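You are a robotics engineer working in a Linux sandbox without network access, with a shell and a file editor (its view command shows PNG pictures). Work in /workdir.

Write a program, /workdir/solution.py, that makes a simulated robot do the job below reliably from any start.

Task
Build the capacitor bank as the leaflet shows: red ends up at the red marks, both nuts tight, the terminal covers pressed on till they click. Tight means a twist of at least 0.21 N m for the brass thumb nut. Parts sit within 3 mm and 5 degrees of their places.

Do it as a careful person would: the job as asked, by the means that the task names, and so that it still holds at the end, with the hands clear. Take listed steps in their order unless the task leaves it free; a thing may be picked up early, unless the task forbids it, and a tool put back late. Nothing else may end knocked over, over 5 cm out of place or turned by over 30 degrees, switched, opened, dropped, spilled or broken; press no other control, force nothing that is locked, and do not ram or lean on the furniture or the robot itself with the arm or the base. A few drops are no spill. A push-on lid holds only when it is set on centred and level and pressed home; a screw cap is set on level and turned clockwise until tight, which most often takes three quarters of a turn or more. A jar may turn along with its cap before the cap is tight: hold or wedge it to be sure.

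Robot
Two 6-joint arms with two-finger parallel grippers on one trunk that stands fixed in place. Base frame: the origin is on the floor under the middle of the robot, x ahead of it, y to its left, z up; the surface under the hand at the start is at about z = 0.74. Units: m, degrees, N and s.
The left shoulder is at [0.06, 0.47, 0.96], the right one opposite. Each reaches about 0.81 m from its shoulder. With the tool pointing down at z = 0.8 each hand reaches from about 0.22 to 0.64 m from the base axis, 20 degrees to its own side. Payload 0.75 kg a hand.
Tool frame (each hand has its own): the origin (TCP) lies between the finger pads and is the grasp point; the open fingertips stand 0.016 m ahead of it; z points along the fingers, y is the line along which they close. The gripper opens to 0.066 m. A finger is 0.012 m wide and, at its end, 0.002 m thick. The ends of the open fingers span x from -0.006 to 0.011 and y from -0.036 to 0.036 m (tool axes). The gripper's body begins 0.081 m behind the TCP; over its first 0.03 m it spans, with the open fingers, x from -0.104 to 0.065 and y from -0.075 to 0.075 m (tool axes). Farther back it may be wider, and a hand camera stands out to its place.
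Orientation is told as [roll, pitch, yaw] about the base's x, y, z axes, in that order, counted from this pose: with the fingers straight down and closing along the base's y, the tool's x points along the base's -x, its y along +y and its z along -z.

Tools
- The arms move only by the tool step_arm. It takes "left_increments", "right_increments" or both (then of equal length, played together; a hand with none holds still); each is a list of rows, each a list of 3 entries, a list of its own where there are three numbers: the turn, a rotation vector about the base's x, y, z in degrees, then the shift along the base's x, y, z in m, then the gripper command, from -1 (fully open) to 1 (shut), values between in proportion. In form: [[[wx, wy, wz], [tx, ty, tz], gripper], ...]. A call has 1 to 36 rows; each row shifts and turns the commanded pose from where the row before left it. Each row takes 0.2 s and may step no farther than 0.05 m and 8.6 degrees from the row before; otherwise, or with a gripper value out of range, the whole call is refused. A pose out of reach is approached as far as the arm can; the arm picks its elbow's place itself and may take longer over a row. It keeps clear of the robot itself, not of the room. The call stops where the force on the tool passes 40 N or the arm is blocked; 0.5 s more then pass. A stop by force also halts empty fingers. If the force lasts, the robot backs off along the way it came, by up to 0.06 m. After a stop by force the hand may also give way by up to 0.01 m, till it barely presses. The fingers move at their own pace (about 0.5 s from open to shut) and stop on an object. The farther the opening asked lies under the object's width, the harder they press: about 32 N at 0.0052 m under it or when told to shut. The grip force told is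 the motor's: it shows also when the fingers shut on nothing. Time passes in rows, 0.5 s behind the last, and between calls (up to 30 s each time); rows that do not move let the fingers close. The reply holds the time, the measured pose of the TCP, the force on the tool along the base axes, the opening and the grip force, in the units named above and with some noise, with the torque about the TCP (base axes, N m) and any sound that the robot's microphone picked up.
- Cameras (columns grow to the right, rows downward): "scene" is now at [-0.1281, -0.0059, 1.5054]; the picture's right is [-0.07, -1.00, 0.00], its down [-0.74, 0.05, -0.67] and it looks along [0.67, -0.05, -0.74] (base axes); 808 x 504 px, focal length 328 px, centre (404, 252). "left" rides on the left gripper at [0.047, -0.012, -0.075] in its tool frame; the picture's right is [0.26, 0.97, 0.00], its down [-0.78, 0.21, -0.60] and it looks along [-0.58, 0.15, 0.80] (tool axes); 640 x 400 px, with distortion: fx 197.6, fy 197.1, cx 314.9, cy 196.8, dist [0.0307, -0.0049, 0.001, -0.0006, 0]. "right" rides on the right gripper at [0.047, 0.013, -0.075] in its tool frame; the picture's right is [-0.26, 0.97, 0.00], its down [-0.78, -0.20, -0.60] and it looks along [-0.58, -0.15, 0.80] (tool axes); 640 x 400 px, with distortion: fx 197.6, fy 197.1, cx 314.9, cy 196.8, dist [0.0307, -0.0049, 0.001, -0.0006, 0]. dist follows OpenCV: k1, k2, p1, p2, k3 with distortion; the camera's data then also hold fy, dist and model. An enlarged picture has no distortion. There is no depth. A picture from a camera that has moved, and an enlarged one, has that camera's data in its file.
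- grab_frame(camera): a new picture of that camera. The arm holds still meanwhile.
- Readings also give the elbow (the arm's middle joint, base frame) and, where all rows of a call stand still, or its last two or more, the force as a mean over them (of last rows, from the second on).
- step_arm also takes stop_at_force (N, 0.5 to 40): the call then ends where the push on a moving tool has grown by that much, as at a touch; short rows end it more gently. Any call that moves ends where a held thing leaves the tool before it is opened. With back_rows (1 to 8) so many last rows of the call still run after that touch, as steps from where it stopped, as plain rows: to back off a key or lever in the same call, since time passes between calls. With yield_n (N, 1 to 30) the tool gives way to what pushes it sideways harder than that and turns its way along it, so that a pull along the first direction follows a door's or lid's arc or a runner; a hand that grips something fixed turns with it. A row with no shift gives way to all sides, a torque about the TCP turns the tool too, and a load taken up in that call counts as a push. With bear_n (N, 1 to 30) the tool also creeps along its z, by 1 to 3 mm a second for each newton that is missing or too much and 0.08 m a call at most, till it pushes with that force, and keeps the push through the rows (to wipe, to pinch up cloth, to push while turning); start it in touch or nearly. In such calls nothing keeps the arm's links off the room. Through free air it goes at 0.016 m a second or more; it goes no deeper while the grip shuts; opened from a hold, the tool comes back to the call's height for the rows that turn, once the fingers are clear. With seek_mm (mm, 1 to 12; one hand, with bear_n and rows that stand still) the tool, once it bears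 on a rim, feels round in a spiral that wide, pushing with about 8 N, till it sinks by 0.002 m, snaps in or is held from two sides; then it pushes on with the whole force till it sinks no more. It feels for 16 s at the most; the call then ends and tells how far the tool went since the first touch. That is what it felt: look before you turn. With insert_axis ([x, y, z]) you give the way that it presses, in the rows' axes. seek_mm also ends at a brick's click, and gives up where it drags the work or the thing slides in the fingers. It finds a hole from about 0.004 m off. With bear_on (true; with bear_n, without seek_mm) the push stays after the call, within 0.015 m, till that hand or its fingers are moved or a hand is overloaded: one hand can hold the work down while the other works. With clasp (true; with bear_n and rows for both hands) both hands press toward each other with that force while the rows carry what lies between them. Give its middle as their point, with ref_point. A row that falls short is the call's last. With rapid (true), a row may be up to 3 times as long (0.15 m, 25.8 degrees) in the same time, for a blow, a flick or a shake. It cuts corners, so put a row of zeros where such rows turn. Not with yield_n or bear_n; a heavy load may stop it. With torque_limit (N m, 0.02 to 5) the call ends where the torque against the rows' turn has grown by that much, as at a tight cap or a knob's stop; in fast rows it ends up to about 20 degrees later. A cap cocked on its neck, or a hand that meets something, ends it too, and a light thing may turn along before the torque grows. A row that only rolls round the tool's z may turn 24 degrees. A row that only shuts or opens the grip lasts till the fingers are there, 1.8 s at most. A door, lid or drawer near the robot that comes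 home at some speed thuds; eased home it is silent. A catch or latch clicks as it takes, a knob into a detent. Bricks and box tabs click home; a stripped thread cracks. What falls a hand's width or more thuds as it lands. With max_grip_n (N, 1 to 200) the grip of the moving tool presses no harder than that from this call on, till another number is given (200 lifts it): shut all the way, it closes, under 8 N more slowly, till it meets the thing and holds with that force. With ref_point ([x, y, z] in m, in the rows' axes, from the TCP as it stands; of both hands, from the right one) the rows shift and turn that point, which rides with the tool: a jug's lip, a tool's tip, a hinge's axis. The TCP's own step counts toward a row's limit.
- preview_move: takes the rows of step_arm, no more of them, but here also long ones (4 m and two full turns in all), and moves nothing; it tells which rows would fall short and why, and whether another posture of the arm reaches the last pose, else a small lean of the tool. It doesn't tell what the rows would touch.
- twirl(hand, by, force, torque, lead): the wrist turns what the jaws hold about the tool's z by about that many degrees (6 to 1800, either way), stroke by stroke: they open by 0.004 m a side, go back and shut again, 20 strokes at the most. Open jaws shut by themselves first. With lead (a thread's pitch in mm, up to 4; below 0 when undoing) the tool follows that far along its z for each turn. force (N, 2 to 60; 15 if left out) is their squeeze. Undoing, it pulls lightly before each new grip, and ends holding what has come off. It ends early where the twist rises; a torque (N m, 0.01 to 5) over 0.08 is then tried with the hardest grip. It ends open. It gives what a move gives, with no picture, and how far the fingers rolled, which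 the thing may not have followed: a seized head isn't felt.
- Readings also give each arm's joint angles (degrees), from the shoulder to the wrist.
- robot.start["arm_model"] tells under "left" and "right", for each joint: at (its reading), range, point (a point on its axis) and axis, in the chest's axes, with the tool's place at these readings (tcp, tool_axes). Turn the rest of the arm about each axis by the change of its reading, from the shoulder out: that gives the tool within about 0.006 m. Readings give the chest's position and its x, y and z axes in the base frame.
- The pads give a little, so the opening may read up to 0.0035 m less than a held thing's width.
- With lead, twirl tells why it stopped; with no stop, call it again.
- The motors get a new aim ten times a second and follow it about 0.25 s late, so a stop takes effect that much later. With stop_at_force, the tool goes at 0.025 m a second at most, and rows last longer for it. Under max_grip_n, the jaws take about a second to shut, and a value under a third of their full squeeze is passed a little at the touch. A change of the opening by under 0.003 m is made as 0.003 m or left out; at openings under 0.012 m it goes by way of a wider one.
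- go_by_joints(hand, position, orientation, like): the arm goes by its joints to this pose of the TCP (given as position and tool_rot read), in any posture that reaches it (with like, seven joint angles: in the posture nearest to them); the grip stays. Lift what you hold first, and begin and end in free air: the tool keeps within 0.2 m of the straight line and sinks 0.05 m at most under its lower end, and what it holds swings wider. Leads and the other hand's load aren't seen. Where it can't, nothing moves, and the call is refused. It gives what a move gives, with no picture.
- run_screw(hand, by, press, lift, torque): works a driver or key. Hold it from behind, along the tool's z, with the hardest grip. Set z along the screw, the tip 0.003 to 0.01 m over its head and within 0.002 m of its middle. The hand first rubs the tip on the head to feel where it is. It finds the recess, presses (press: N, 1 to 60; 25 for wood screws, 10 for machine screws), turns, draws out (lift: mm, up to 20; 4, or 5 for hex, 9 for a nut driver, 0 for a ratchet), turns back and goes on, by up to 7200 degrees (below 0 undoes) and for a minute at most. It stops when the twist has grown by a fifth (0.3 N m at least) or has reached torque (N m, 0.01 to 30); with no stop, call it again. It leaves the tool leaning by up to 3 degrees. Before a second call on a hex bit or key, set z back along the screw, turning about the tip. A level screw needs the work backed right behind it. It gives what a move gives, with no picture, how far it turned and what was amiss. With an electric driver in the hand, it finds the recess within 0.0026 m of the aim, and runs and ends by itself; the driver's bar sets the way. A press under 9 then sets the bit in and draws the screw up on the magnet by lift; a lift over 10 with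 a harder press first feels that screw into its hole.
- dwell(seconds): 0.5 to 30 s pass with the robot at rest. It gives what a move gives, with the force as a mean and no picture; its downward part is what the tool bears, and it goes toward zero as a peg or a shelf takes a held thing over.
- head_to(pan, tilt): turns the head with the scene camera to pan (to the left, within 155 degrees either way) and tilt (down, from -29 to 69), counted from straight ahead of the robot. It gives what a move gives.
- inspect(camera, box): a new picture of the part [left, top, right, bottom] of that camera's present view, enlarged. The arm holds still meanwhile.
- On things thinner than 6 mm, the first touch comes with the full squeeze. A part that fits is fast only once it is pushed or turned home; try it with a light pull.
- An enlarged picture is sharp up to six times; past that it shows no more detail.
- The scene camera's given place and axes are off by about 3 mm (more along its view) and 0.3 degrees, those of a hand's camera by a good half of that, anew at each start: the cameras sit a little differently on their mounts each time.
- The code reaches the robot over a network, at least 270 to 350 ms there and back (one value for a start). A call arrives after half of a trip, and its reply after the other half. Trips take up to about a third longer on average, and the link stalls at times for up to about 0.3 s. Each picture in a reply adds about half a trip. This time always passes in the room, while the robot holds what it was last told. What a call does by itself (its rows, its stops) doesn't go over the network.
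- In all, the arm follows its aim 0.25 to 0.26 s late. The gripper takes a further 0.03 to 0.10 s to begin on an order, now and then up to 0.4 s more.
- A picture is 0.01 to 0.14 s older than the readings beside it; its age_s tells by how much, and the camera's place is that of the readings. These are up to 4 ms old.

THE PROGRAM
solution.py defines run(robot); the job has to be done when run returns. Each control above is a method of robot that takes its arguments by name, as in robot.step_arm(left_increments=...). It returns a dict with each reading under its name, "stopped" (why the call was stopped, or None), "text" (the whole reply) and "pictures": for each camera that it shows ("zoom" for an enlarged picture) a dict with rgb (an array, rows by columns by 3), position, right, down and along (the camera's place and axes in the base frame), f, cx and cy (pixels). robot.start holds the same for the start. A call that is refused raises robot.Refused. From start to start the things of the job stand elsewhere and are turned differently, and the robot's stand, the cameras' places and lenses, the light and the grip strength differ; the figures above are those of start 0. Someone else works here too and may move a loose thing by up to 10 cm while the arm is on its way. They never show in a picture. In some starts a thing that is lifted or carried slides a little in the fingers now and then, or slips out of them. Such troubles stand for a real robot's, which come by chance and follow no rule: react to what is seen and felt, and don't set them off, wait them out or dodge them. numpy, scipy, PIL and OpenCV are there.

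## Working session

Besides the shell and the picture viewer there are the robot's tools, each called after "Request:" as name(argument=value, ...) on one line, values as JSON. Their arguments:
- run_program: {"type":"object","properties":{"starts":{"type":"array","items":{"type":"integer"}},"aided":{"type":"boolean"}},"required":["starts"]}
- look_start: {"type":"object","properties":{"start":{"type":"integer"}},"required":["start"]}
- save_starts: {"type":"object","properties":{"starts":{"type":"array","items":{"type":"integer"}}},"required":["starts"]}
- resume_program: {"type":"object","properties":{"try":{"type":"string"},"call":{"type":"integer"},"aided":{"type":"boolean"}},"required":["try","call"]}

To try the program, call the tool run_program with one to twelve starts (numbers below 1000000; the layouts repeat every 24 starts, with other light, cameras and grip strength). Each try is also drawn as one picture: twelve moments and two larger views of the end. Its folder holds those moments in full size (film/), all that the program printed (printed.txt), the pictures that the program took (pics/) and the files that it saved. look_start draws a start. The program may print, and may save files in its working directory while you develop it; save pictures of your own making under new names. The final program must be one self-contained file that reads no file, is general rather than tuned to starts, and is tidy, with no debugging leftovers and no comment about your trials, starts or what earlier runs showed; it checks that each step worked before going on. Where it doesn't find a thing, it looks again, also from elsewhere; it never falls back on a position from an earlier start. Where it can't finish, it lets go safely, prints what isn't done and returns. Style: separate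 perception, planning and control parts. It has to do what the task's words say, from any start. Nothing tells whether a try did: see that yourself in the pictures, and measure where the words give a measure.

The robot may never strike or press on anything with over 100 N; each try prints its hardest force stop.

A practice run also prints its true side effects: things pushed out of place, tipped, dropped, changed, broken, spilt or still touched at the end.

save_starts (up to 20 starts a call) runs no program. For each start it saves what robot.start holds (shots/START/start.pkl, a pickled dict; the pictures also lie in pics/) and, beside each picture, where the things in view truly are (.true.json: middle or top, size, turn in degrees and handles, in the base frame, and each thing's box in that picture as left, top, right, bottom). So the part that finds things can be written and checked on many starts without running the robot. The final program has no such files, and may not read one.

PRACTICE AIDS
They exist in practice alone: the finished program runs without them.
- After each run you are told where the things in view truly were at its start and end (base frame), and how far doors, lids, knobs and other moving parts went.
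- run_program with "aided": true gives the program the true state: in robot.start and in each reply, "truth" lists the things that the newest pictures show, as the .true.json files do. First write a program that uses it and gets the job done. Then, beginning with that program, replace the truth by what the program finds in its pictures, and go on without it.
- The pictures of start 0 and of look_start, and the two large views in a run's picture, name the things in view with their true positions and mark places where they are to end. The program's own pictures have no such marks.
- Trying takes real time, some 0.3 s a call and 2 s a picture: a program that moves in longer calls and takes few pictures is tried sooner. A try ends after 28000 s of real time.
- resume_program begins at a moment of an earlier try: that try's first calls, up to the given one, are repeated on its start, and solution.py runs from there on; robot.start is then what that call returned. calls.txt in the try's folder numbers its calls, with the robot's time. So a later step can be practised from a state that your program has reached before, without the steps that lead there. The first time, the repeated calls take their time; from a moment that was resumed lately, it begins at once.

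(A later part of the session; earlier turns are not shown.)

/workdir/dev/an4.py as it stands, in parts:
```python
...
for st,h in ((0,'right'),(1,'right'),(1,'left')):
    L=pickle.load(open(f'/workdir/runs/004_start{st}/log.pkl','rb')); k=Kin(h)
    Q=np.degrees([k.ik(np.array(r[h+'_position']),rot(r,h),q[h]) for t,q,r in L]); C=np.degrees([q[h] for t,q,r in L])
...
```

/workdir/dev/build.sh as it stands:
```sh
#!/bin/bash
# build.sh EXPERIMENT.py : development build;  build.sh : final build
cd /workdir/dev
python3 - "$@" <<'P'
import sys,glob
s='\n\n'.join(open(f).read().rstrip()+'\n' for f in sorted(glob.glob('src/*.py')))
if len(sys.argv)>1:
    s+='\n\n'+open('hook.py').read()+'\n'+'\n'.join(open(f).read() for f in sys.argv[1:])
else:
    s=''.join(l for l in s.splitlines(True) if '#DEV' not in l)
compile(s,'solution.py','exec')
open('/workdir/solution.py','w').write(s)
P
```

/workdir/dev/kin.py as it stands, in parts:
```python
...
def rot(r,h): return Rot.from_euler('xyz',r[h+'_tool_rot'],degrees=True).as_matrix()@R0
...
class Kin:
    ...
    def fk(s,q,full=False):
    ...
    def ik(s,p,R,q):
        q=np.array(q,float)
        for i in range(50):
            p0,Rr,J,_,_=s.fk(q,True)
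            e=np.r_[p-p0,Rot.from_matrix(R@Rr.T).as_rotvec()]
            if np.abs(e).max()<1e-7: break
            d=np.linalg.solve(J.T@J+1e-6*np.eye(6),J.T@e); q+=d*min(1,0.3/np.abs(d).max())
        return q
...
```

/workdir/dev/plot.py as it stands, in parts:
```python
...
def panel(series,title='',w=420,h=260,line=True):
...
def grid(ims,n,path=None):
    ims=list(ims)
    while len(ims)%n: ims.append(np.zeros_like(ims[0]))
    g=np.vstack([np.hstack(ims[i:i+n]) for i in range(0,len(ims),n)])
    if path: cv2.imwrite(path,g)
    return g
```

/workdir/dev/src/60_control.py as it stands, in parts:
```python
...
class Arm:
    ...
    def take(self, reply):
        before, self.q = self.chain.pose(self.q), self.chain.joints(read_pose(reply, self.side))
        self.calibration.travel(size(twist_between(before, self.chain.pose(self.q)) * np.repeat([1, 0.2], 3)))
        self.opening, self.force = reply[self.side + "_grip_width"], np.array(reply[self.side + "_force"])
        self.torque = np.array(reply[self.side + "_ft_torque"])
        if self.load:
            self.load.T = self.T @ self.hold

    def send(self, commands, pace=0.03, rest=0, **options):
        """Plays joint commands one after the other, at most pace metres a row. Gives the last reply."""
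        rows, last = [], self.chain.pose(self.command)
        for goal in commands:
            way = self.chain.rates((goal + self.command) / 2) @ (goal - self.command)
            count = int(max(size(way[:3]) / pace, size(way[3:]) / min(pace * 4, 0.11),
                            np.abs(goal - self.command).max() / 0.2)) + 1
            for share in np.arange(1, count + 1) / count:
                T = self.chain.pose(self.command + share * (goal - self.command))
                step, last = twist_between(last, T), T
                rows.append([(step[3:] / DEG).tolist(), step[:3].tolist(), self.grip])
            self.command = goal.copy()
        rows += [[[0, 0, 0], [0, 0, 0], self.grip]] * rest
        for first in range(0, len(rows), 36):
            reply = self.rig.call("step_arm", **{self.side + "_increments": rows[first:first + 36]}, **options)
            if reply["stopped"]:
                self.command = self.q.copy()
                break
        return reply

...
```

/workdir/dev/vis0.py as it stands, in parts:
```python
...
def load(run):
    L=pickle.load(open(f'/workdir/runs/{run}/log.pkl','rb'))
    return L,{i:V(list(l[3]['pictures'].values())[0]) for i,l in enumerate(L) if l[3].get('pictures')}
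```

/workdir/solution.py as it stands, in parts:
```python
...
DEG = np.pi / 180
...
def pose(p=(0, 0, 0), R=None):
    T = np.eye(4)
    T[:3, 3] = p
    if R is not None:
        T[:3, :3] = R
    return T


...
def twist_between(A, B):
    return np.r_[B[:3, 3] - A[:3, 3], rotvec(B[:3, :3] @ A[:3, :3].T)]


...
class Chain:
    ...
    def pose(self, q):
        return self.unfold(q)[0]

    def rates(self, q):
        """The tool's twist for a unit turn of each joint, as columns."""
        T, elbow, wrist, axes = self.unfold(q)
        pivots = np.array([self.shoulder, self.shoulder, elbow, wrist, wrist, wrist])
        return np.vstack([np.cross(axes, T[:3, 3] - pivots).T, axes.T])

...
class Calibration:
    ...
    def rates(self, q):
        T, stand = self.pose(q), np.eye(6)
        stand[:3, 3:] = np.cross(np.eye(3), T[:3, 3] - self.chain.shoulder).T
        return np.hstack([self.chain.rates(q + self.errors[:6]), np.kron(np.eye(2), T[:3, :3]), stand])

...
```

Request:
run_program(starts=[0,2,4,6,11,13])

```text
start 0: the program crashed; ended at 0 s after 1 calls; force stops 0; side effects: none; picture: runs/007_start0/film.png
truly, at the start (base frame, m): capacitor cell middle [0.32, 0.221, 0.763], turned 1.0 degrees; capacitor cell middle [0.471, 0.228, 0.792], turned 74.0 degrees; capacitor cell middle [0.355, 0.043, 0.763], turned -65.0 degrees; capacitor cell middle [0.395, 0.152, 0.792], turned 102.0 degrees; capacitor cell middle [0.657, 0.183, 0.763], turned -54.0 degrees; capacitor cell middle [0.547, 0.228, 0.792], turned 130.0 degrees; link bar middle [0.329, -0.099, 0.756], turned 3.0 degrees; link bar middle [0.331, -0.151, 0.756], turned 0.0 degrees; link bar middle [0.332, -0.203, 0.756], turned 2.0 degrees; link bar middle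 [0.334, -0.255, 0.756], turned 4.0 degrees; link bar middle [0.336, -0.307, 0.756], turned 1.0 degrees; cell spacer middle [0.564, -0.163, 0.759], turned -87.0 degrees; clamp bar middle [0.641, -0.159, 0.761], turned -87.0 degrees; red terminal middle [0.621, -0.399, 0.756], turned -8.0 degrees; white terminal middle [0.519, -0.456, 0.756], turned -137.0 degrees; red terminal cover middle [0.406, -0.404, 0.751], turned -105.0 degrees
truly, at the end (base frame, m): capacitor cell middle [0.32, 0.221, 0.763], turned 1.0 degrees; capacitor cell middle [0.471, 0.228, 0.792], turned 74.0 degrees; capacitor cell middle [0.355, 0.043, 0.763], turned -65.0 degrees; capacitor cell middle [0.395, 0.152, 0.792], turned 102.0 degrees; capacitor cell middle [0.657, 0.183, 0.763], turned -54.0 degrees; capacitor cell middle [0.547, 0.228, 0.792], turned 130.0 degrees; link bar middle [0.329, -0.099, 0.756], turned 3.0 degrees; link bar middle [0.331, -0.151, 0.756], turned 0.0 degrees; link bar middle [0.332, -0.203, 0.756], turned 2.0 degrees; link bar middle [0.334, -0.255, 0.756], turned 4.0 degrees; link bar middle [0.336, -0.307, 0.756], turned 1.0 degrees; cell spacer middle [0.564, -0.163, 0.759], turned -87.0 degrees; clamp bar middle [0.641, -0.159, 0.761], turned -87.0 degrees; red terminal middle [0.621, -0.399, 0.756], turned -8.0 degrees; white terminal middle [0.519, -0.456, 0.756], turned -137.0 degrees; red terminal cover middle [0.406, -0.404, 0.751], turned -105.0 degrees
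Traceback (most recent call last):
  File "solution.py", line 856, in run
    arm.follow([arm.calibration.joints(pose([0.2,y*1.25,1.1],E(0,0,0)))],pace=0.045); note(arm.side,arm.T[:3,3],arm.q/DEG)
    ~~~~~~~~~~^^^^^^^^^^^^^^^^^^^^^^^^^^^^^^^^^^^^^^^^^^^^^^^^^^^^^^^^^^^^^^^^^^^^^^
  File "solution.py", line 783, in follow
    reply = self.send(commands, pace, rest, **options)
  File "solution.py", line 767, in send
    reply = self.rig.call("step_arm", **{self.side + "_increments": rows[first:first + 36]}, **options)
  File "solution.py", line 813, in call
    reply = getattr(self.robot, name)(**arguments)
  File "solution.py", line 831, in call
    r=getattr(s.robot,name)(**k); s.t=r.get('t',s.t)
Refused: row 2 steps farther than a row can; nothing moved

start 2: the program crashed; ended at 0 s after 1 calls; force stops 0; side effects: none; picture: runs/007_start2/film.png
truly, at the start (base frame, m): capacitor cell middle [0.319, 0.196, 0.763], turned 101.0 degrees; capacitor cell middle [0.498, 0.245, 0.792], turned 72.0 degrees; capacitor cell middle [0.326, 0.064, 0.763], turned 26.0 degrees; capacitor cell middle [0.419, 0.171, 0.792], turned 100.0 degrees; capacitor cell middle [0.666, 0.183, 0.763], turned 106.0 degrees; capacitor cell middle [0.574, 0.242, 0.792], turned 128.0 degrees; link bar middle [0.375, -0.031, 0.756], turned -2.0 degrees; link bar middle [0.372, -0.083, 0.756], turned -5.0 degrees; link bar middle [0.369, -0.135, 0.756], turned -3.0 degrees; link bar middle [0.366, -0.187, 0.756], turned -1.0 degrees; link bar middle [0.364, -0.239, 0.756], turned -4.0 degrees; cell spacer middle [0.566, -0.11, 0.759], turned -88.0 degrees; clamp bar middle [0.642, -0.107, 0.761], turned -88.0 degrees; red terminal middle [0.549, -0.413, 0.756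], turned 109.0 degrees; white terminal middle [0.617, -0.49, 0.756], turned 70.0 degrees; red terminal cover middle [0.387, -0.357, 0.751], turned -169.0 degrees
truly, at the end (base frame, m): capacitor cell middle [0.319, 0.196, 0.763], turned 101.0 degrees; capacitor cell middle [0.498, 0.245, 0.792], turned 72.0 degrees; capacitor cell middle [0.326, 0.064, 0.763], turned 26.0 degrees; capacitor cell middle [0.419, 0.171, 0.792], turned 100.0 degrees; capacitor cell middle [0.666, 0.183, 0.763], turned 106.0 degrees; capacitor cell middle [0.574, 0.242, 0.792], turned 128.0 degrees; link bar middle [0.375, -0.031, 0.756], turned -2.0 degrees; link bar middle [0.372, -0.083, 0.756], turned -5.0 degrees; link bar middle [0.369, -0.135, 0.756], turned -3.0 degrees; link bar middle [0.366, -0.187, 0.756], turned -1.0 degrees; link bar middle [0.364, -0.239, 0.756], turned -4.0 degrees; cell spacer middle [0.566, -0.11, 0.759], turned -88.0 degrees; clamp bar middle [0.642, -0.107, 0.761], turned -88.0 degrees; red terminal middle [0.549, -0.413, 0.756], turned 109.0 degrees; white terminal middle [0.617, -0.49, 0.756], turned 70.0 degrees; red terminal cover middle [0.387, -0.357, 0.751], turned -169.0 degrees
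Traceback (most recent call last):
  File "solution.py", line 856, in run
    arm.follow([arm.calibration.joints(pose([0.2,y*1.25,1.1],E(0,0,0)))],pace=0.045); note(arm.side,arm.T[:3,3],arm.q/DEG)
    ~~~~~~~~~~^^^^^^^^^^^^^^^^^^^^^^^^^^^^^^^^^^^^^^^^^^^^^^^^^^^^^^^^^^^^^^^^^^^^^^
  File "solution.py", line 783, in follow
    reply = self.send(commands, pace, rest, **options)
  File "solution.py", line 767, in send
    reply = self.rig.call("step_arm", **{self.side + "_increments": rows[first:first + 36]}, **options)
  File "solution.py", line 813, in call
    reply = getattr(self.robot, name)(**arguments)
  File "solution.py", line 831, in call
    r=getattr(s.robot,name)(**k); s.t=r.get('t',s.t)
Refused: row 2 steps farther than a row can; nothing moved

start 4: the program crashed; ended at 0 s after 1 calls; force stops 0; side effects: none; picture: runs/007_start4/film.png
truly, at the start (base frame, m): capacitor cell middle [0.582, 0.287, 0.763], turned -148.0 degrees; capacitor cell middle [0.41, 0.279, 0.792], turned 73.0 degrees; capacitor cell middle [0.609, 0.186, 0.763], turned 116.0 degrees; capacitor cell middle [0.333, 0.203, 0.792], turned 101.0 degrees; capacitor cell middle [0.284, 0.084, 0.763], turned -78.0 degrees; capacitor cell middle [0.486, 0.278, 0.792], turned 129.0 degrees; link bar middle [0.319, -0.023, 0.756], turned -5.0 degrees; link bar middle [0.313, -0.075, 0.756], turned -8.0 degrees; link bar middle [0.307, -0.126, 0.756], turned -6.0 degrees; link bar middle [0.301, -0.178, 0.756], turned -4.0 degrees; link bar middle [0.295, -0.23, 0.756], turned -7.0 degrees; cell spacer middle [0.509, -0.086, 0.759], turned -91.0 degrees; clamp bar middle [0.586, -0.088, 0.761], turned -91.0 degrees; red terminal middle [0.4, -0.33, 0.756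], turned -34.0 degrees; white terminal middle [0.534, -0.335, 0.756], turned 95.0 degrees; red terminal cover middle [0.356, -0.385, 0.751], turned -162.0 degrees
truly, at the end (base frame, m): capacitor cell middle [0.582, 0.287, 0.763], turned -148.0 degrees; capacitor cell middle [0.41, 0.279, 0.792], turned 73.0 degrees; capacitor cell middle [0.609, 0.186, 0.763], turned 116.0 degrees; capacitor cell middle [0.333, 0.203, 0.792], turned 101.0 degrees; capacitor cell middle [0.284, 0.084, 0.763], turned -78.0 degrees; capacitor cell middle [0.486, 0.278, 0.792], turned 129.0 degrees; link bar middle [0.319, -0.023, 0.756], turned -5.0 degrees; link bar middle [0.313, -0.075, 0.756], turned -8.0 degrees; link bar middle [0.307, -0.126, 0.756], turned -6.0 degrees; link bar middle [0.301, -0.178, 0.756], turned -4.0 degrees; link bar middle [0.295, -0.23, 0.756], turned -7.0 degrees; cell spacer middle [0.509, -0.086, 0.759], turned -91.0 degrees; clamp bar middle [0.586, -0.088, 0.761], turned -91.0 degrees; red terminal middle [0.4, -0.33, 0.756], turned -34.0 degrees; white terminal middle [0.534, -0.335, 0.756], turned 95.0 degrees; red terminal cover middle [0.356, -0.385, 0.751], turned -162.0 degrees
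Traceback (most recent call last):
  File "solution.py", line 856, in run
    arm.follow([arm.calibration.joints(pose([0.2,y*1.25,1.1],E(0,0,0)))],pace=0.045); note(arm.side,arm.T[:3,3],arm.q/DEG)
    ~~~~~~~~~~^^^^^^^^^^^^^^^^^^^^^^^^^^^^^^^^^^^^^^^^^^^^^^^^^^^^^^^^^^^^^^^^^^^^^^
  File "solution.py", line 783, in follow
    reply = self.send(commands, pace, rest, **options)
  File "solution.py", line 767, in send
    reply = self.rig.call("step_arm", **{self.side + "_increments": rows[first:first + 36]}, **options)
  File "solution.py", line 813, in call
    reply = getattr(self.robot, name)(**arguments)
  File "solution.py", line 831, in call
    r=getattr(s.robot,name)(**k); s.t=r.get('t',s.t)
Refused: row 2 steps farther than a row can; nothing moved

start 6: the program crashed; ended at 0 s after 1 calls; force stops 0; side effects: none; picture: runs/007_start6/film.png
truly, at the start (base frame, m): capacitor cell middle [0.256, 0.288, 0.763], turned -153.0 degrees; capacitor cell middle [0.421, 0.278, 0.792], turned 74.0 degrees; capacitor cell middle [0.421, 0.202, 0.792], turned -92.0 degrees; capacitor cell middle [0.345, 0.202, 0.792], turned 102.0 degrees; capacitor cell middle [0.642, 0.218, 0.763], turned -71.0 degrees; capacitor cell middle [0.497, 0.278, 0.792], turned 130.0 degrees; link bar middle [0.307, 0.068, 0.756], turned -1.0 degrees; link bar middle [0.305, 0.016, 0.756], turned -4.0 degrees; link bar middle [0.303, -0.036, 0.756], turned -2.0 degrees; link bar middle [0.301, -0.088, 0.756], turned 0.0 degrees; link bar middle [0.299, -0.14, 0.756], turned -3.0 degrees; cell spacer middle [0.507, -0.072, 0.759], turned -90.0 degrees; clamp bar middle [0.584, -0.073, 0.761], turned -90.0 degrees; red terminal middle [0.651, -0.35, 0.756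], turned 7.0 degrees; white terminal middle [0.582, -0.342, 0.756], turned -97.0 degrees; red terminal cover middle [0.328, -0.289, 0.751], turned 110.0 degrees
truly, at the end (base frame, m): capacitor cell middle [0.256, 0.288, 0.763], turned -153.0 degrees; capacitor cell middle [0.421, 0.278, 0.792], turned 74.0 degrees; capacitor cell middle [0.421, 0.202, 0.792], turned -92.0 degrees; capacitor cell middle [0.345, 0.202, 0.792], turned 102.0 degrees; capacitor cell middle [0.642, 0.218, 0.763], turned -71.0 degrees; capacitor cell middle [0.497, 0.278, 0.792], turned 130.0 degrees; link bar middle [0.307, 0.068, 0.756], turned -1.0 degrees; link bar middle [0.305, 0.016, 0.756], turned -4.0 degrees; link bar middle [0.303, -0.036, 0.756], turned -2.0 degrees; link bar middle [0.301, -0.088, 0.756], turned 0.0 degrees; link bar middle [0.299, -0.14, 0.756], turned -3.0 degrees; cell spacer middle [0.507, -0.072, 0.759], turned -90.0 degrees; clamp bar middle [0.584, -0.073, 0.761], turned -90.0 degrees; red terminal middle [0.651, -0.35, 0.756], turned 7.0 degrees; white terminal middle [0.582, -0.342, 0.756], turned -97.0 degrees; red terminal cover middle [0.328, -0.289, 0.751], turned 110.0 degrees
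Traceback (most recent call last):
  File "solution.py", line 856, in run
    arm.follow([arm.calibration.joints(pose([0.2,y*1.25,1.1],E(0,0,0)))],pace=0.045); note(arm.side,arm.T[:3,3],arm.q/DEG)
    ~~~~~~~~~~^^^^^^^^^^^^^^^^^^^^^^^^^^^^^^^^^^^^^^^^^^^^^^^^^^^^^^^^^^^^^^^^^^^^^^
  File "solution.py", line 783, in follow
    reply = self.send(commands, pace, rest, **options)
  File "solution.py", line 767, in send
    reply = self.rig.call("step_arm", **{self.side + "_increments": rows[first:first + 36]}, **options)
  File "solution.py", line 813, in call
    reply = getattr(self.robot, name)(**arguments)
  File "solution.py", line 831, in call
    r=getattr(s.robot,name)(**k); s.t=r.get('t',s.t)
Refused: row 2 steps farther than a row can; nothing moved

start 11: the program crashed; ended at 0 s after 1 calls; force stops 0; side effects: none; picture: runs/007_start11/film.png
truly, at the start (base frame, m): capacitor cell middle [0.313, 0.185, 0.763], turned 115.0 degrees; capacitor cell middle [0.471, 0.178, 0.792], turned 74.0 degrees; capacitor cell middle [0.67, 0.125, 0.763], turned 52.0 degrees; capacitor cell middle [0.395, 0.102, 0.792], turned 102.0 degrees; capacitor cell middle [0.323, 0.002, 0.763], turned -22.0 degrees; capacitor cell middle [0.547, 0.178, 0.792], turned 130.0 degrees; link bar middle [0.372, -0.124, 0.756], turned -9.0 degrees; link bar middle [0.364, -0.175, 0.756], turned -12.0 degrees; link bar middle [0.355, -0.227, 0.756], turned -10.0 degrees; link bar middle [0.346, -0.278, 0.756], turned -8.0 degrees; link bar middle [0.337, -0.329, 0.756], turned -11.0 degrees; cell spacer middle [0.563, -0.172, 0.759], turned -88.0 degrees; clamp bar middle [0.64, -0.169, 0.761], turned -88.0 degrees; red terminal middle [0.629, -0.521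, 0.756], turned 103.0 degrees; white terminal middle [0.454, -0.564, 0.756], turned -126.0 degrees; red terminal cover middle [0.346, -0.441, 0.751], turned 18.0 degrees
truly, at the end (base frame, m): capacitor cell middle [0.313, 0.185, 0.763], turned 115.0 degrees; capacitor cell middle [0.471, 0.178, 0.792], turned 74.0 degrees; capacitor cell middle [0.67, 0.125, 0.763], turned 52.0 degrees; capacitor cell middle [0.395, 0.102, 0.792], turned 102.0 degrees; capacitor cell middle [0.323, 0.002, 0.763], turned -22.0 degrees; capacitor cell middle [0.547, 0.178, 0.792], turned 130.0 degrees; link bar middle [0.372, -0.124, 0.756], turned -9.0 degrees; link bar middle [0.364, -0.175, 0.756], turned -12.0 degrees; link bar middle [0.355, -0.227, 0.756], turned -10.0 degrees; link bar middle [0.346, -0.278, 0.756], turned -8.0 degrees; link bar middle [0.337, -0.329, 0.756], turned -11.0 degrees; cell spacer middle [0.563, -0.172, 0.759], turned -88.0 degrees; clamp bar middle [0.64, -0.169, 0.761], turned -88.0 degrees; red terminal middle [0.629, -0.521, 0.756], turned 103.0 degrees; white terminal middle [0.454, -0.564, 0.756], turned -126.0 degrees; red terminal cover middle [0.346, -0.441, 0.751], turned 18.0 degrees
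Traceback (most recent call last):
  File "solution.py", line 856, in run
    arm.follow([arm.calibration.joints(pose([0.2,y*1.25,1.1],E(0,0,0)))],pace=0.045); note(arm.side,arm.T[:3,3],arm.q/DEG)
    ~~~~~~~~~~^^^^^^^^^^^^^^^^^^^^^^^^^^^^^^^^^^^^^^^^^^^^^^^^^^^^^^^^^^^^^^^^^^^^^^
  File "solution.py", line 783, in follow
    reply = self.send(commands, pace, rest, **options)
  File "solution.py", line 767, in send
    reply = self.rig.call("step_arm", **{self.side + "_increments": rows[first:first + 36]}, **options)
  File "solution.py", line 813, in call
    reply = getattr(self.robot, name)(**arguments)
  File "solution.py", line 831, in call
    r=getattr(s.robot,name)(**k); s.t=r.get('t',s.t)
Refused: row 2 steps farther than a row can; nothing moved

start 13: the program crashed; ended at 0 s after 1 calls; force stops 0; side effects: none; picture: runs/007_start13/film.png
truly, at the start (base frame, m): capacitor cell middle [0.336, 0.242, 0.792], turned -127.0 degrees; capacitor cell middle [0.412, 0.233, 0.792], turned 67.0 degrees; capacitor cell middle [0.548, 0.122, 0.763], turned 64.0 degrees; capacitor cell middle [0.327, 0.167, 0.792], turned 95.0 degrees; capacitor cell middle [0.624, 0.148, 0.763], turned -138.0 degrees; capacitor cell middle [0.487, 0.224, 0.792], turned 123.0 degrees; link bar middle [0.29, -0.086, 0.756], turned 9.0 degrees; link bar middle [0.297, -0.138, 0.756], turned 6.0 degrees; link bar middle [0.304, -0.189, 0.756], turned 8.0 degrees; link bar middle [0.311, -0.241, 0.756], turned 10.0 degrees; link bar middle [0.318, -0.292, 0.756], turned 7.0 degrees; cell spacer middle [0.505, -0.137, 0.759], turned -90.0 degrees; clamp bar middle [0.582, -0.137, 0.761], turned -90.0 degrees; red terminal middle [0.57, -0.384, 0.756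], turned 99.0 degrees; white terminal middle [0.424, -0.514, 0.756], turned 176.0 degrees; red terminal cover middle [0.321, -0.461, 0.751], turned -56.0 degrees
truly, at the end (base frame, m): capacitor cell middle [0.336, 0.242, 0.792], turned -127.0 degrees; capacitor cell middle [0.412, 0.233, 0.792], turned 67.0 degrees; capacitor cell middle [0.548, 0.122, 0.763], turned 64.0 degrees; capacitor cell middle [0.327, 0.167, 0.792], turned 95.0 degrees; capacitor cell middle [0.624, 0.148, 0.763], turned -138.0 degrees; capacitor cell middle [0.487, 0.224, 0.792], turned 123.0 degrees; link bar middle [0.29, -0.086, 0.756], turned 9.0 degrees; link bar middle [0.297, -0.138, 0.756], turned 6.0 degrees; link bar middle [0.304, -0.189, 0.756], turned 8.0 degrees; link bar middle [0.311, -0.241, 0.756], turned 10.0 degrees; link bar middle [0.318, -0.292, 0.756], turned 7.0 degrees; cell spacer middle [0.505, -0.137, 0.759], turned -90.0 degrees; clamp bar middle [0.582, -0.137, 0.761], turned -90.0 degrees; red terminal middle [0.57, -0.384, 0.756], turned 99.0 degrees; white terminal middle [0.424, -0.514, 0.756], turned 176.0 degrees; red terminal cover middle [0.321, -0.461, 0.751], turned -56.0 degrees
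Traceback (most recent call last):
  File "solution.py", line 856, in run
    arm.follow([arm.calibration.joints(pose([0.2,y*1.25,1.1],E(0,0,0)))],pace=0.045); note(arm.side,arm.T[:3,3],arm.q/DEG)
    ~~~~~~~~~~^^^^^^^^^^^^^^^^^^^^^^^^^^^^^^^^^^^^^^^^^^^^^^^^^^^^^^^^^^^^^^^^^^^^^^
  File "solution.py", line 783, in follow
    reply = self.send(commands, pace, rest, **options)
  File "solution.py", line 767, in send
    reply = self.rig.call("step_arm", **{self.side + "_increments": rows[first:first + 36]}, **options)
  File "solution.py", line 813, in call
    reply = getattr(self.robot, name)(**arguments)
  File "solution.py", line 831, in call
    r=getattr(s.robot,name)(**k); s.t=r.get('t',s.t)
Refused: row 2 steps farther than a row can; nothing moved
```

```bash
cd /workdir/dev; python3 - <<'E'
s=open('src/60_control.py').read()
a=s.index("        rows, last = [], self.chain.pose(self.command)"); b=s.index("        rows += [[[0, 0, 0]")
s=s[:a]+'''        rows, last = [], self.chain.pose(self.command)
        for goal in commands:
            way, shares = goal - self.command, np.linspace(0, 1, 9)
            twists = np.array([self.chain.rates(self.command + share * way) @ way for share in shares])
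            count = int(max(np.linalg.norm(twists[:, :3], axis=1).max() / pace, np.abs(way).max() / 0.2,
                            np.linalg.norm(twists[:, 3:], axis=1).max() / min(pace * 4, 0.135))) + 1
            for share in np.arange(1, count + 1) / count:
                T = self.chain.pose(self.command + share * way)
                step, last = twist_between(last, T), T
                rows.append([(step[3:] / DEG).tolist(), step[:3].tolist(), self.grip])
            self.command = goal.copy()
'''+s[b:]
open('src/60_control.py','w').write(s)
E
cat > mock.py <<'E'
import pickle, sys, os, runpy, numpy as np
from scipy.spatial.transform import Rotation as Rot
class Mock:
    class Refused(Exception): pass
    def __init__(s,st):
        s.start=pickle.load(open(f'/workdir/shots/{st}/start.pkl','rb')); s.r={k:v for k,v in s.start.items() if k!='pictures'}; s.r['stopped']=None
    def step_arm(s,**k):
        for h in('left','right'):
            rows=k.get(h+'_increments')
            if rows is None: continue
            assert 1<=len(rows)<=36
            for w,t,g in rows:
                assert np.linalg.norm(w)<=8.6 and np.linalg.norm(t)<=0.05 and -1<=g<=1,(w,t,g)
                s.r[h+'_position']=list(np.array(s.r[h+'_position'])+t)
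                s.r[h+'_tool_rot']=list((Rot.from_rotvec(w,degrees=True)*Rot.from_euler('xyz',s.r[h+'_tool_rot'],degrees=True)).as_euler('xyz',degrees=True))
                s.r[h+'_grip_width']=0.033-0.033*g
        return dict(s.r,text='')
    def dwell(s,**k): return dict(s.r,text='')
    twirl=dwell
    def grab_frame(s,camera): return dict(pictures={camera:s.start['pictures'][camera]},text='',stopped=None)
    def inspect(s,camera,box): return dict(pictures={'zoom':s.start['pictures'][camera]},text='',stopped=None)
os.makedirs('/tmp/mock',exist_ok=True); os.chdir('/tmp/mock')
runpy.run_path('/workdir/solution.py')['run'](Mock(int(sys.argv[1]) if len(sys.argv)>1 else 0))
E
./build.sh exp4.py; python3 mock.py; head -8 /tmp/mock/notes.txt; rm -rf ../runs/007*
```

```text
[1] left [0.19 0.52 1.1 ] [ 21.7  -40.15 115.96   0.22 103.62  21.73]
[2] right [ 0.2  -0.62  1.1 ] [-48.17 -29.18 109.27  -0.22  99.33 -48.2 ]
[3] [208 187] [661.26 378.45]
[10] far [-5.6 -0.5 11.5  0.4 -1.1 -0.5]
[11]   it 0 [ 2.9  3.6  4.6  0.8 -0.5  0.4] [ 0.22  1.3   0.38 -0.22 -0.35  0.25]
[12]   it 0 [-1.6 -0.7 -4.1 -0.5 -0.1 -0.3] [ 0.22  1.28 -0.12  0.07  0.12 -0.1 ]
[13]   it 0 [ -1.4   0.4 -20.4  -1.2   2.2   0.4] [ 0.22 -0.69  0.29 -0.15 -0.25  0.16]
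[14]   it 0 [-0.5  0.5 14.1  0.8 -1.7 -0.2] [ 0.21  1.21 -0.35  0.21  0.32 -0.23]
```

Request:
run_program(starts=[4,6,11])

```text
start 4: the program crashed; ended at 10 s after 6 calls; force stops 0; side effects: none; picture: runs/008_start4/film.png
truly, at the start (base frame, m): capacitor cell middle [0.582, 0.287, 0.763], turned -148.0 degrees; capacitor cell middle [0.41, 0.279, 0.792], turned 73.0 degrees; capacitor cell middle [0.609, 0.186, 0.763], turned 116.0 degrees; capacitor cell middle [0.333, 0.203, 0.792], turned 101.0 degrees; capacitor cell middle [0.284, 0.084, 0.763], turned -78.0 degrees; capacitor cell middle [0.486, 0.278, 0.792], turned 129.0 degrees; link bar middle [0.319, -0.023, 0.756], turned -5.0 degrees; link bar middle [0.313, -0.075, 0.756], turned -8.0 degrees; link bar middle [0.307, -0.126, 0.756], turned -6.0 degrees; link bar middle [0.301, -0.178, 0.756], turned -4.0 degrees; link bar middle [0.295, -0.23, 0.756], turned -7.0 degrees; cell spacer middle [0.509, -0.086, 0.759], turned -91.0 degrees; clamp bar middle [0.586, -0.088, 0.761], turned -91.0 degrees; red terminal middle [0.4, -0.33, 0.756], turned -34.0 degrees; white terminal middle [0.534, -0.335, 0.756], turned 95.0 degrees; red terminal cover middle [0.356, -0.385, 0.751], turned -162.0 degrees
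truly, at the end (base frame, m): capacitor cell middle [0.582, 0.287, 0.763], turned -148.0 degrees; capacitor cell middle [0.41, 0.279, 0.792], turned 73.0 degrees; capacitor cell middle [0.609, 0.186, 0.763], turned 116.0 degrees; capacitor cell middle [0.333, 0.203, 0.792], turned 101.0 degrees; capacitor cell middle [0.284, 0.084, 0.763], turned -78.0 degrees; capacitor cell middle [0.486, 0.278, 0.792], turned 129.0 degrees; link bar middle [0.319, -0.023, 0.756], turned -5.0 degrees; link bar middle [0.313, -0.075, 0.756], turned -8.0 degrees; link bar middle [0.307, -0.126, 0.756], turned -6.0 degrees; link bar middle [0.301, -0.178, 0.756], turned -4.0 degrees; link bar middle [0.295, -0.23, 0.756], turned -7.0 degrees; cell spacer middle [0.509, -0.086, 0.759], turned -91.0 degrees; clamp bar middle [0.586, -0.088, 0.761], turned -91.0 degrees; red terminal middle [0.4, -0.33, 0.756], turned -34.0 degrees; white terminal middle [0.534, -0.335, 0.756], turned 95.0 degrees; red terminal cover middle [0.356, -0.385, 0.751], turned -162.0 degrees
Traceback (most recent call last):
  File "solution.py", line 863, in run
    rig.call('inspect',camera='scene',box=[int(left),int(top),int(left+202),int(top+126)])
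    ~~~~~~~~^^^^^^^^^^^^^^^^^^^^^^^^^^^^^^^^^^^^^^^^^^^^^^^^^^^^^^^^^^^^^^^^^^^^^^^^^^^^^^
  File "solution.py", line 814, in call
    reply = getattr(self.robot, name)(**arguments)
  File "solution.py", line 832, in call
    r=getattr(s.robot,name)(**k); s.t=r.get('t',s.t)
Refused: 855 is not a number from 0 to 808

start 6: the program ran to its end; ended at 124 s after 73 calls; force stops 0; side effects: none; picture: runs/008_start6/film.png
truly, at the start (base frame, m): capacitor cell middle [0.256, 0.288, 0.763], turned -153.0 degrees; capacitor cell middle [0.421, 0.278, 0.792], turned 74.0 degrees; capacitor cell middle [0.421, 0.202, 0.792], turned -92.0 degrees; capacitor cell middle [0.345, 0.202, 0.792], turned 102.0 degrees; capacitor cell middle [0.642, 0.218, 0.763], turned -71.0 degrees; capacitor cell middle [0.497, 0.278, 0.792], turned 130.0 degrees; link bar middle [0.307, 0.068, 0.756], turned -1.0 degrees; link bar middle [0.305, 0.016, 0.756], turned -4.0 degrees; link bar middle [0.303, -0.036, 0.756], turned -2.0 degrees; link bar middle [0.301, -0.088, 0.756], turned 0.0 degrees; link bar middle [0.299, -0.14, 0.756], turned -3.0 degrees; cell spacer middle [0.507, -0.072, 0.759], turned -90.0 degrees; clamp bar middle [0.584, -0.073, 0.761], turned -90.0 degrees; red terminal middle [0.651, -0.35, 0.756], turned 7.0 degrees; white terminal middle [0.582, -0.342, 0.756], turned -97.0 degrees; red terminal cover middle [0.328, -0.289, 0.751], turned 110.0 degrees
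truly, at the end (base frame, m): capacitor cell middle [0.256, 0.288, 0.763], turned -153.0 degrees; capacitor cell middle [0.421, 0.278, 0.792], turned 74.0 degrees; capacitor cell middle [0.421, 0.202, 0.792], turned -92.0 degrees; capacitor cell middle [0.345, 0.202, 0.792], turned 102.0 degrees; capacitor cell middle [0.642, 0.218, 0.763], turned -71.0 degrees; capacitor cell middle [0.497, 0.278, 0.792], turned 130.0 degrees; link bar middle [0.307, 0.068, 0.756], turned -1.0 degrees; link bar middle [0.305, 0.016, 0.756], turned -4.0 degrees; link bar middle [0.303, -0.036, 0.756], turned -2.0 degrees; link bar middle [0.301, -0.088, 0.756], turned 0.0 degrees; link bar middle [0.299, -0.14, 0.756], turned -3.0 degrees; cell spacer middle [0.507, -0.072, 0.759], turned -90.0 degrees; clamp bar middle [0.584, -0.073, 0.761], turned -90.0 degrees; red terminal middle [0.651, -0.35, 0.756], turned 7.0 degrees; white terminal middle [0.582, -0.342, 0.756], turned -97.0 degrees; red terminal cover middle [0.328, -0.289, 0.751], turned 110.0 degrees

start 11: the program crashed; ended at 11 s after 8 calls; force stops 0; side effects: none; picture: runs/008_start11/film.png
truly, at the start (base frame, m): capacitor cell middle [0.313, 0.185, 0.763], turned 115.0 degrees; capacitor cell middle [0.471, 0.178, 0.792], turned 74.0 degrees; capacitor cell middle [0.67, 0.125, 0.763], turned 52.0 degrees; capacitor cell middle [0.395, 0.102, 0.792], turned 102.0 degrees; capacitor cell middle [0.323, 0.002, 0.763], turned -22.0 degrees; capacitor cell middle [0.547, 0.178, 0.792], turned 130.0 degrees; link bar middle [0.372, -0.124, 0.756], turned -9.0 degrees; link bar middle [0.364, -0.175, 0.756], turned -12.0 degrees; link bar middle [0.355, -0.227, 0.756], turned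 -10.0 degrees; link bar middle [0.346, -0.278, 0.756], turned -8.0 degrees; link bar middle [0.337, -0.329, 0.756], turned -11.0 degrees; cell spacer middle [0.563, -0.172, 0.759], turned -88.0 degrees; clamp bar middle [0.64, -0.169, 0.761], turned -88.0 degrees; red terminal middle [0.629, -0.521, 0.756], turned 103.0 degrees; white terminal middle [0.454, -0.564, 0.756], turned -126.0 degrees; red terminal cover middle [0.346, -0.441, 0.751], turned 18.0 degrees
truly, at the end (base frame, m): capacitor cell middle [0.313, 0.185, 0.763], turned 115.0 degrees; capacitor cell middle [0.471, 0.178, 0.792], turned 74.0 degrees; capacitor cell middle [0.67, 0.125, 0.763], turned 52.0 degrees; capacitor cell middle [0.395, 0.102, 0.792], turned 102.0 degrees; capacitor cell middle [0.323, 0.002, 0.763], turned -22.0 degrees; capacitor cell middle [0.547, 0.178, 0.792], turned 130.0 degrees; link bar middle [0.372, -0.124, 0.756], turned -9.0 degrees; link bar middle [0.364, -0.175, 0.756], turned -12.0 degrees; link bar middle [0.355, -0.227, 0.756], turned -10.0 degrees; link bar middle [0.346, -0.278, 0.756], turned -8.0 degrees; link bar middle [0.337, -0.329, 0.756], turned -11.0 degrees; cell spacer middle [0.563, -0.172, 0.759], turned -88.0 degrees; clamp bar middle [0.64, -0.169, 0.761], turned -88.0 degrees; red terminal middle [0.629, -0.521, 0.756], turned 103.0 degrees; white terminal middle [0.454, -0.564, 0.756], turned -126.0 degrees; red terminal cover middle [0.346, -0.441, 0.751], turned 18.0 degrees
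Traceback (most recent call last):
  File "solution.py", line 863, in run
    rig.call('inspect',camera='scene',box=[int(left),int(top),int(left+202),int(top+126)])
    ~~~~~~~~^^^^^^^^^^^^^^^^^^^^^^^^^^^^^^^^^^^^^^^^^^^^^^^^^^^^^^^^^^^^^^^^^^^^^^^^^^^^^^
  File "solution.py", line 814, in call
    reply = getattr(self.robot, name)(**arguments)
  File "solution.py", line 832, in call
    r=getattr(s.robot,name)(**k); s.t=r.get('t',s.t)
Refused: 535 is not a number from 0 to 504
```

```bash
cd /workdir; cat runs/008_start6/notes.txt; head -5 runs/008_start6/calls.txt | cut -c1-200
```

```text
[1] left [0.2  0.53 1.11] [ 24.74 -38.92 114.33  -1.57 104.41  24.66]
[2] right [ 0.2  -0.62  1.11] [-49.01 -27.72 107.82   1.05 100.32 -48.63]
[3] [168  81] [626.17 330.8 ]
[10] far [-0.8  2.   9.1  0.6 -1.5 -0.1]
[11]   it 0 [ 1.   1.3  2.6  0.1  0.3 -0.2] [ 0.22  1.3   0.38 -0.22 -0.35  0.25]
[12]   it 0 [ 1.5  0.7  1.2  0.2 -0.2  0.5] [-0.27  1.38 -0.53  0.31  0.42 -0.02]
[13]   it 0 [ 0.6 -0.3 -0.9  0.  -0.2  0.1] [-0.25  1.31 -0.32  0.21  0.22 -0.35]
[14]   it 0 [-0.9 -0.3 -0.6 -0.1  0.4 -0.4] [-0.22  0.03  0.41 -0.19 -0.27 -0.07]
[15]   it 0 [ 0.4  0.6  0.3  0.1 -0.2  0. ] [ 0.03 -0.02  0.38  0.23  0.26  0.22]
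[16]   still [ 0.3  0.1 -1.   0.  -0.2  0. ]
[17]   down [-0.8 -1.2  0.7 -0.3 -0.1  0.2]
[18] far [-2.  -0.3 -6.7 -0.6  0.2 -0.5]
[19]   it 3 [ 2.4 -0.   4.   0.6 -0.   0.1] [ 0.22  1.3   0.38 -0.22 -0.35  0.25]
[20]   it 3 [-0.8 -0.6 -2.5 -0.5  0.   0.1] [-0.16 -1.26 -0.25  0.05  0.27 -0.17]
[21]   it 3 [ 0.9 -1.2  2.7  0.2  0.1 -0.5] [ 0.09  1.24  0.25 -0.11 -0.17  0.33]
[22]   it 3 [ 0.9 -0.2 -2.2 -0.4  0.   0.2] [-0.19 -1.13 -0.45  0.07  0.34  0.24]
[23]   it 3 [-1.  -0.5  1.8  0.1 -0.1 -0.2] [ 0.21  1.12 -0.25 -0.19 -0.04 -0.18]
[24]   still [-0.7 -0.3  1.6  0.2 -0.1 -0.3]
[25]   down [ 0.6  1.3  1.7  0.  -0.2  0.4]
[26] far [-0.9  0.8  3.2  0.8 -0.3  0.3]
[27]   it 0 [ 1.   1.1  1.1 -0.2  0.4 -0.1] [ 0.22  1.3   0.38  0.22 -0.35 -0.25]
[28]   it 0 [ 0.4 -0.5  1.4  0.1 -0.2 -0.3] [-0.04  1.2  -0.29 -0.05  0.26  0.31]
[29]   it 0 [-1.8 -0.2 -0.7 -0.3  0.4  0.4] [-0.19 -1.25  0.32 -0.19 -0.11  0.15]
[30]   it 0 [ 0.7 -0.3 -0.7 -0.2 -0.2 -0.2] [ 0.24  1.32 -0.37  0.09  0.28 -0.16]
[31]   it 0 [-1.1 -0.2  2.3  0.1  0.2 -0. ] [ 0.21  1.17  0.08 -0.13 -0.24  0.28]
[32]   still [-0.8  0.3  2.6  0.2  0.1  0. ]
[33]   down [ 1.5  0.1  0.6 -0.2 -0.4  0.3]
[34] far [-3.7 -1.7 -5.1 -0.2  0.3 -0.3]
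[35]   it 3 [ 1.   0.5  3.2 -0.1  0.1 -0.1] [ 0.22  1.3   0.38 -0.14 -0.35  0.25]
[36]   it 3 [ 0.9  0.9 -0.4  0.5 -0.6  0.2] [-0.    1.24 -0.22 -0.18  0.05  0.09]
[37]   it 3 [ 0.5 -1.  -2.7 -0.4  0.2 -0.1] [-0.03 -1.17  0.33  0.12 -0.28 -0.17]
[38]   it 3 [ 0.1  0.7 -1.4  0.2  0.2  0.3] [-0.27  1.43 -0.51 -0.08  0.36  0.08]
[39]   it 3 [ 0.5 -0.3  1.1 -0.  -0.3  0.3] [-0.22  1.25 -0.39  0.15 -0.   -0.35]
[40]   still [ 0.7 -0.3  1.5 -0.  -0.2  0. ]
[41]   down [ 1.4  0.5  1.   0.1  0.1 -0.1]
[42] far [ 0.6 -2.2 -0.5  0.2  0.1 -0.6]
[43]   it 0 [ 1.1  1.4  2.3 -0.2 -0.1  0.2] [ 0.22  1.3   0.38  0.22 -0.35  0.25]
[44]   it 0 [ 0.6  0.7  0.7  0.5 -0.3 -0.3] [ 0.21  1.21 -0.23 -0.15  0.1   0.28]
[45]   it 0 [-0.6 -1.2 -2.6 -0.3  0.4  0.3] [-0.28 -1.21  0.39  0.24 -0.23  0.11]
[46]   it 0 [ 1.2  0.9  1.4  0.1 -0.5 -0.2] [-0.18  1.26  0.33  0.1   0.22 -0.12]
[47]   it 0 [-1.6 -3.3 -3.1 -0.2  0.5  0.1] [ 0.13 -1.4   0.01 -0.13 -0.42  0.08]
[48]   still [-2.  -3.7 -3.9 -0.3  0.6  0.1]
[49]   down [-0.4  1.1  2.4 -0.1 -0.2 -0. ]
[50] far [-1.3 -1.  -5.  -0.3  0.2  0.3]
[51]   it 3 [ 2.2  0.4  2.7 -0.  -0.4 -0. ] [ 0.22  1.3   0.38  0.22 -0.35 -0.25]
[52]   it 3 [ 0.4  0.9 -0.4  0.4  0.  -0.1] [-0.06  0.05 -0.34 -0.04  0.22  0.16]
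[53]   it 3 [-0.4  1.4  2.5  0.1  0.1 -0.2] [-0.17  1.26  0.24  0.23 -0.2  -0.07]
[54]   it 3 [-0.5 -1.  -4.2 -0.1  0.2 -0.1] [ 0.19 -1.23 -0.16  0.09  0.15  0.2 ]
[55]   it 3 [-0.2  1.1  2.4 -0.3  0.1  0.3] [-0.16  1.36  0.11  0.09 -0.04 -0.16]
[56]   still [-0.6  1.1  0.6 -0.1  0.   0.2]
[57]   down [ 1.  -1.5 -1.1  0.1  0.  -0.3]
[58] far [ 0.3 -0.8 -0.5 -0.1  0.1 -0.1]
[59]   it 0 [-0.7  0.4 -0.1 -0.1 -0.2  0.3] [ 0.22  1.3   0.38  0.22 -0.35 -0.22]
[60]   it 0 [-0.7  0.7  0.1  0.1  0.2 -0. ] [ 0.24 -1.29  0.38 -0.12 -0.31 -0.24]
[61]   it 0 [ 1.8 -0.2  0.4  0.4 -0.2 -0.2] [ 0.12  0.    0.03  0.31  0.19 -0.31]
[62]   it 0 [-0.1  0.  -0.6 -0.1  0.   0.2] [-0.21  0.08 -0.03  0.21 -0.33 -0.33]
[63]   it 0 [-1.1  0.4 -0.4 -0.2  0.2  0.1] [ 0.12  1.34 -0.42 -0.1   0.44 -0.18]
[64]   still [-1.  -0.1 -1.3 -0.2  0.1  0. ]
[65]   down [-0.4 -1.4  0.8 -0.4 -0.2  0.3]
[66] far [ 0.2  0.7 -0.7  0.2  0.1  0.2]
[67]   it 3 [ 1.7  0.5  2.2  0.   0.  -0.4] [ 0.22  1.3   0.38  0.22 -0.35  0.35]
[68]   it 3 [-1.   1.5 -1.1  0.3 -0.3 -0.3] [-0.15  1.21 -0.12 -0.15 -0.    0.31]
[69]   it 3 [-2.3 -1.9 -3.2 -0.4  0.3 -0. ] [ 0.23 -1.36  0.53  0.17 -0.45  0.25]
[70]   it 3 [-1.6  0.3 -1.4  0.   0.5 -0. ] [ 0.02 -1.26  0.44 -0.09 -0.29  0.02]
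[71]   it 3 [ 2.5  0.9  3.5  0.2 -0.8 -0. ] [0.01 1.21 0.24 0.12 0.23 0.05]
[72]   still [ 3.4  1.1  3.4  0.3 -1.  -0.1]
[73]   down [ 0.1  0.9  2.2  0.2  0.  -0.2]
1 4.2 s step_arm
2 8.2 s step_arm
3 8.5 s grab_frame
4 9.0 s inspect
5 9.5 s inspect
```

```bash
cd /workdir/dev; cat > an4b.py <<'E'
import sys; sys.path.insert(0,'/workdir/dev')
from kin import *; from plot import *
import pickle
ims=[]
for st,h,part in ((0,'right',0),(0,'right',1),(1,'left',0)):
    L=pickle.load(open(f'/workdir/runs/004_start{st}/log.pkl','rb')); k=Kin(h)
    Q=np.array([k.ik(np.array(r[h+'_position']),rot(r,h),q[h]) for t,q,r in L]); C=np.array([q[h] for t,q,r in L])
    tau=np.array([k.fk(q,True)[2].T@np.r_[r[h+'_force'],r[h+'_ft_torque']] for q,(t,_,r) in zip(Q,L)])
    tags=[t for t,_,_ in L]; n=tags.index('go',1); I=np.arange(n)+n*part
    for j in range(6):
        own=[i for i in I if tags[i]==f'j{j}']; oth=[i for i in I if tags[i]!=f'j{j}']
        ims.append(panel([(np.degrees(C-Q)[own,j],tau[own,j]),(np.degrees(C-Q)[oth,j],tau[oth,j])],f'{st} {h} {part} j{j} tau vs cmd-q',w=520,h=240,line=False))
grid([ims[i+6*k] for i in range(6) for k in range(3)],3,'a.png')
E
python3 an4b.py
```

```text
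(no output)
```

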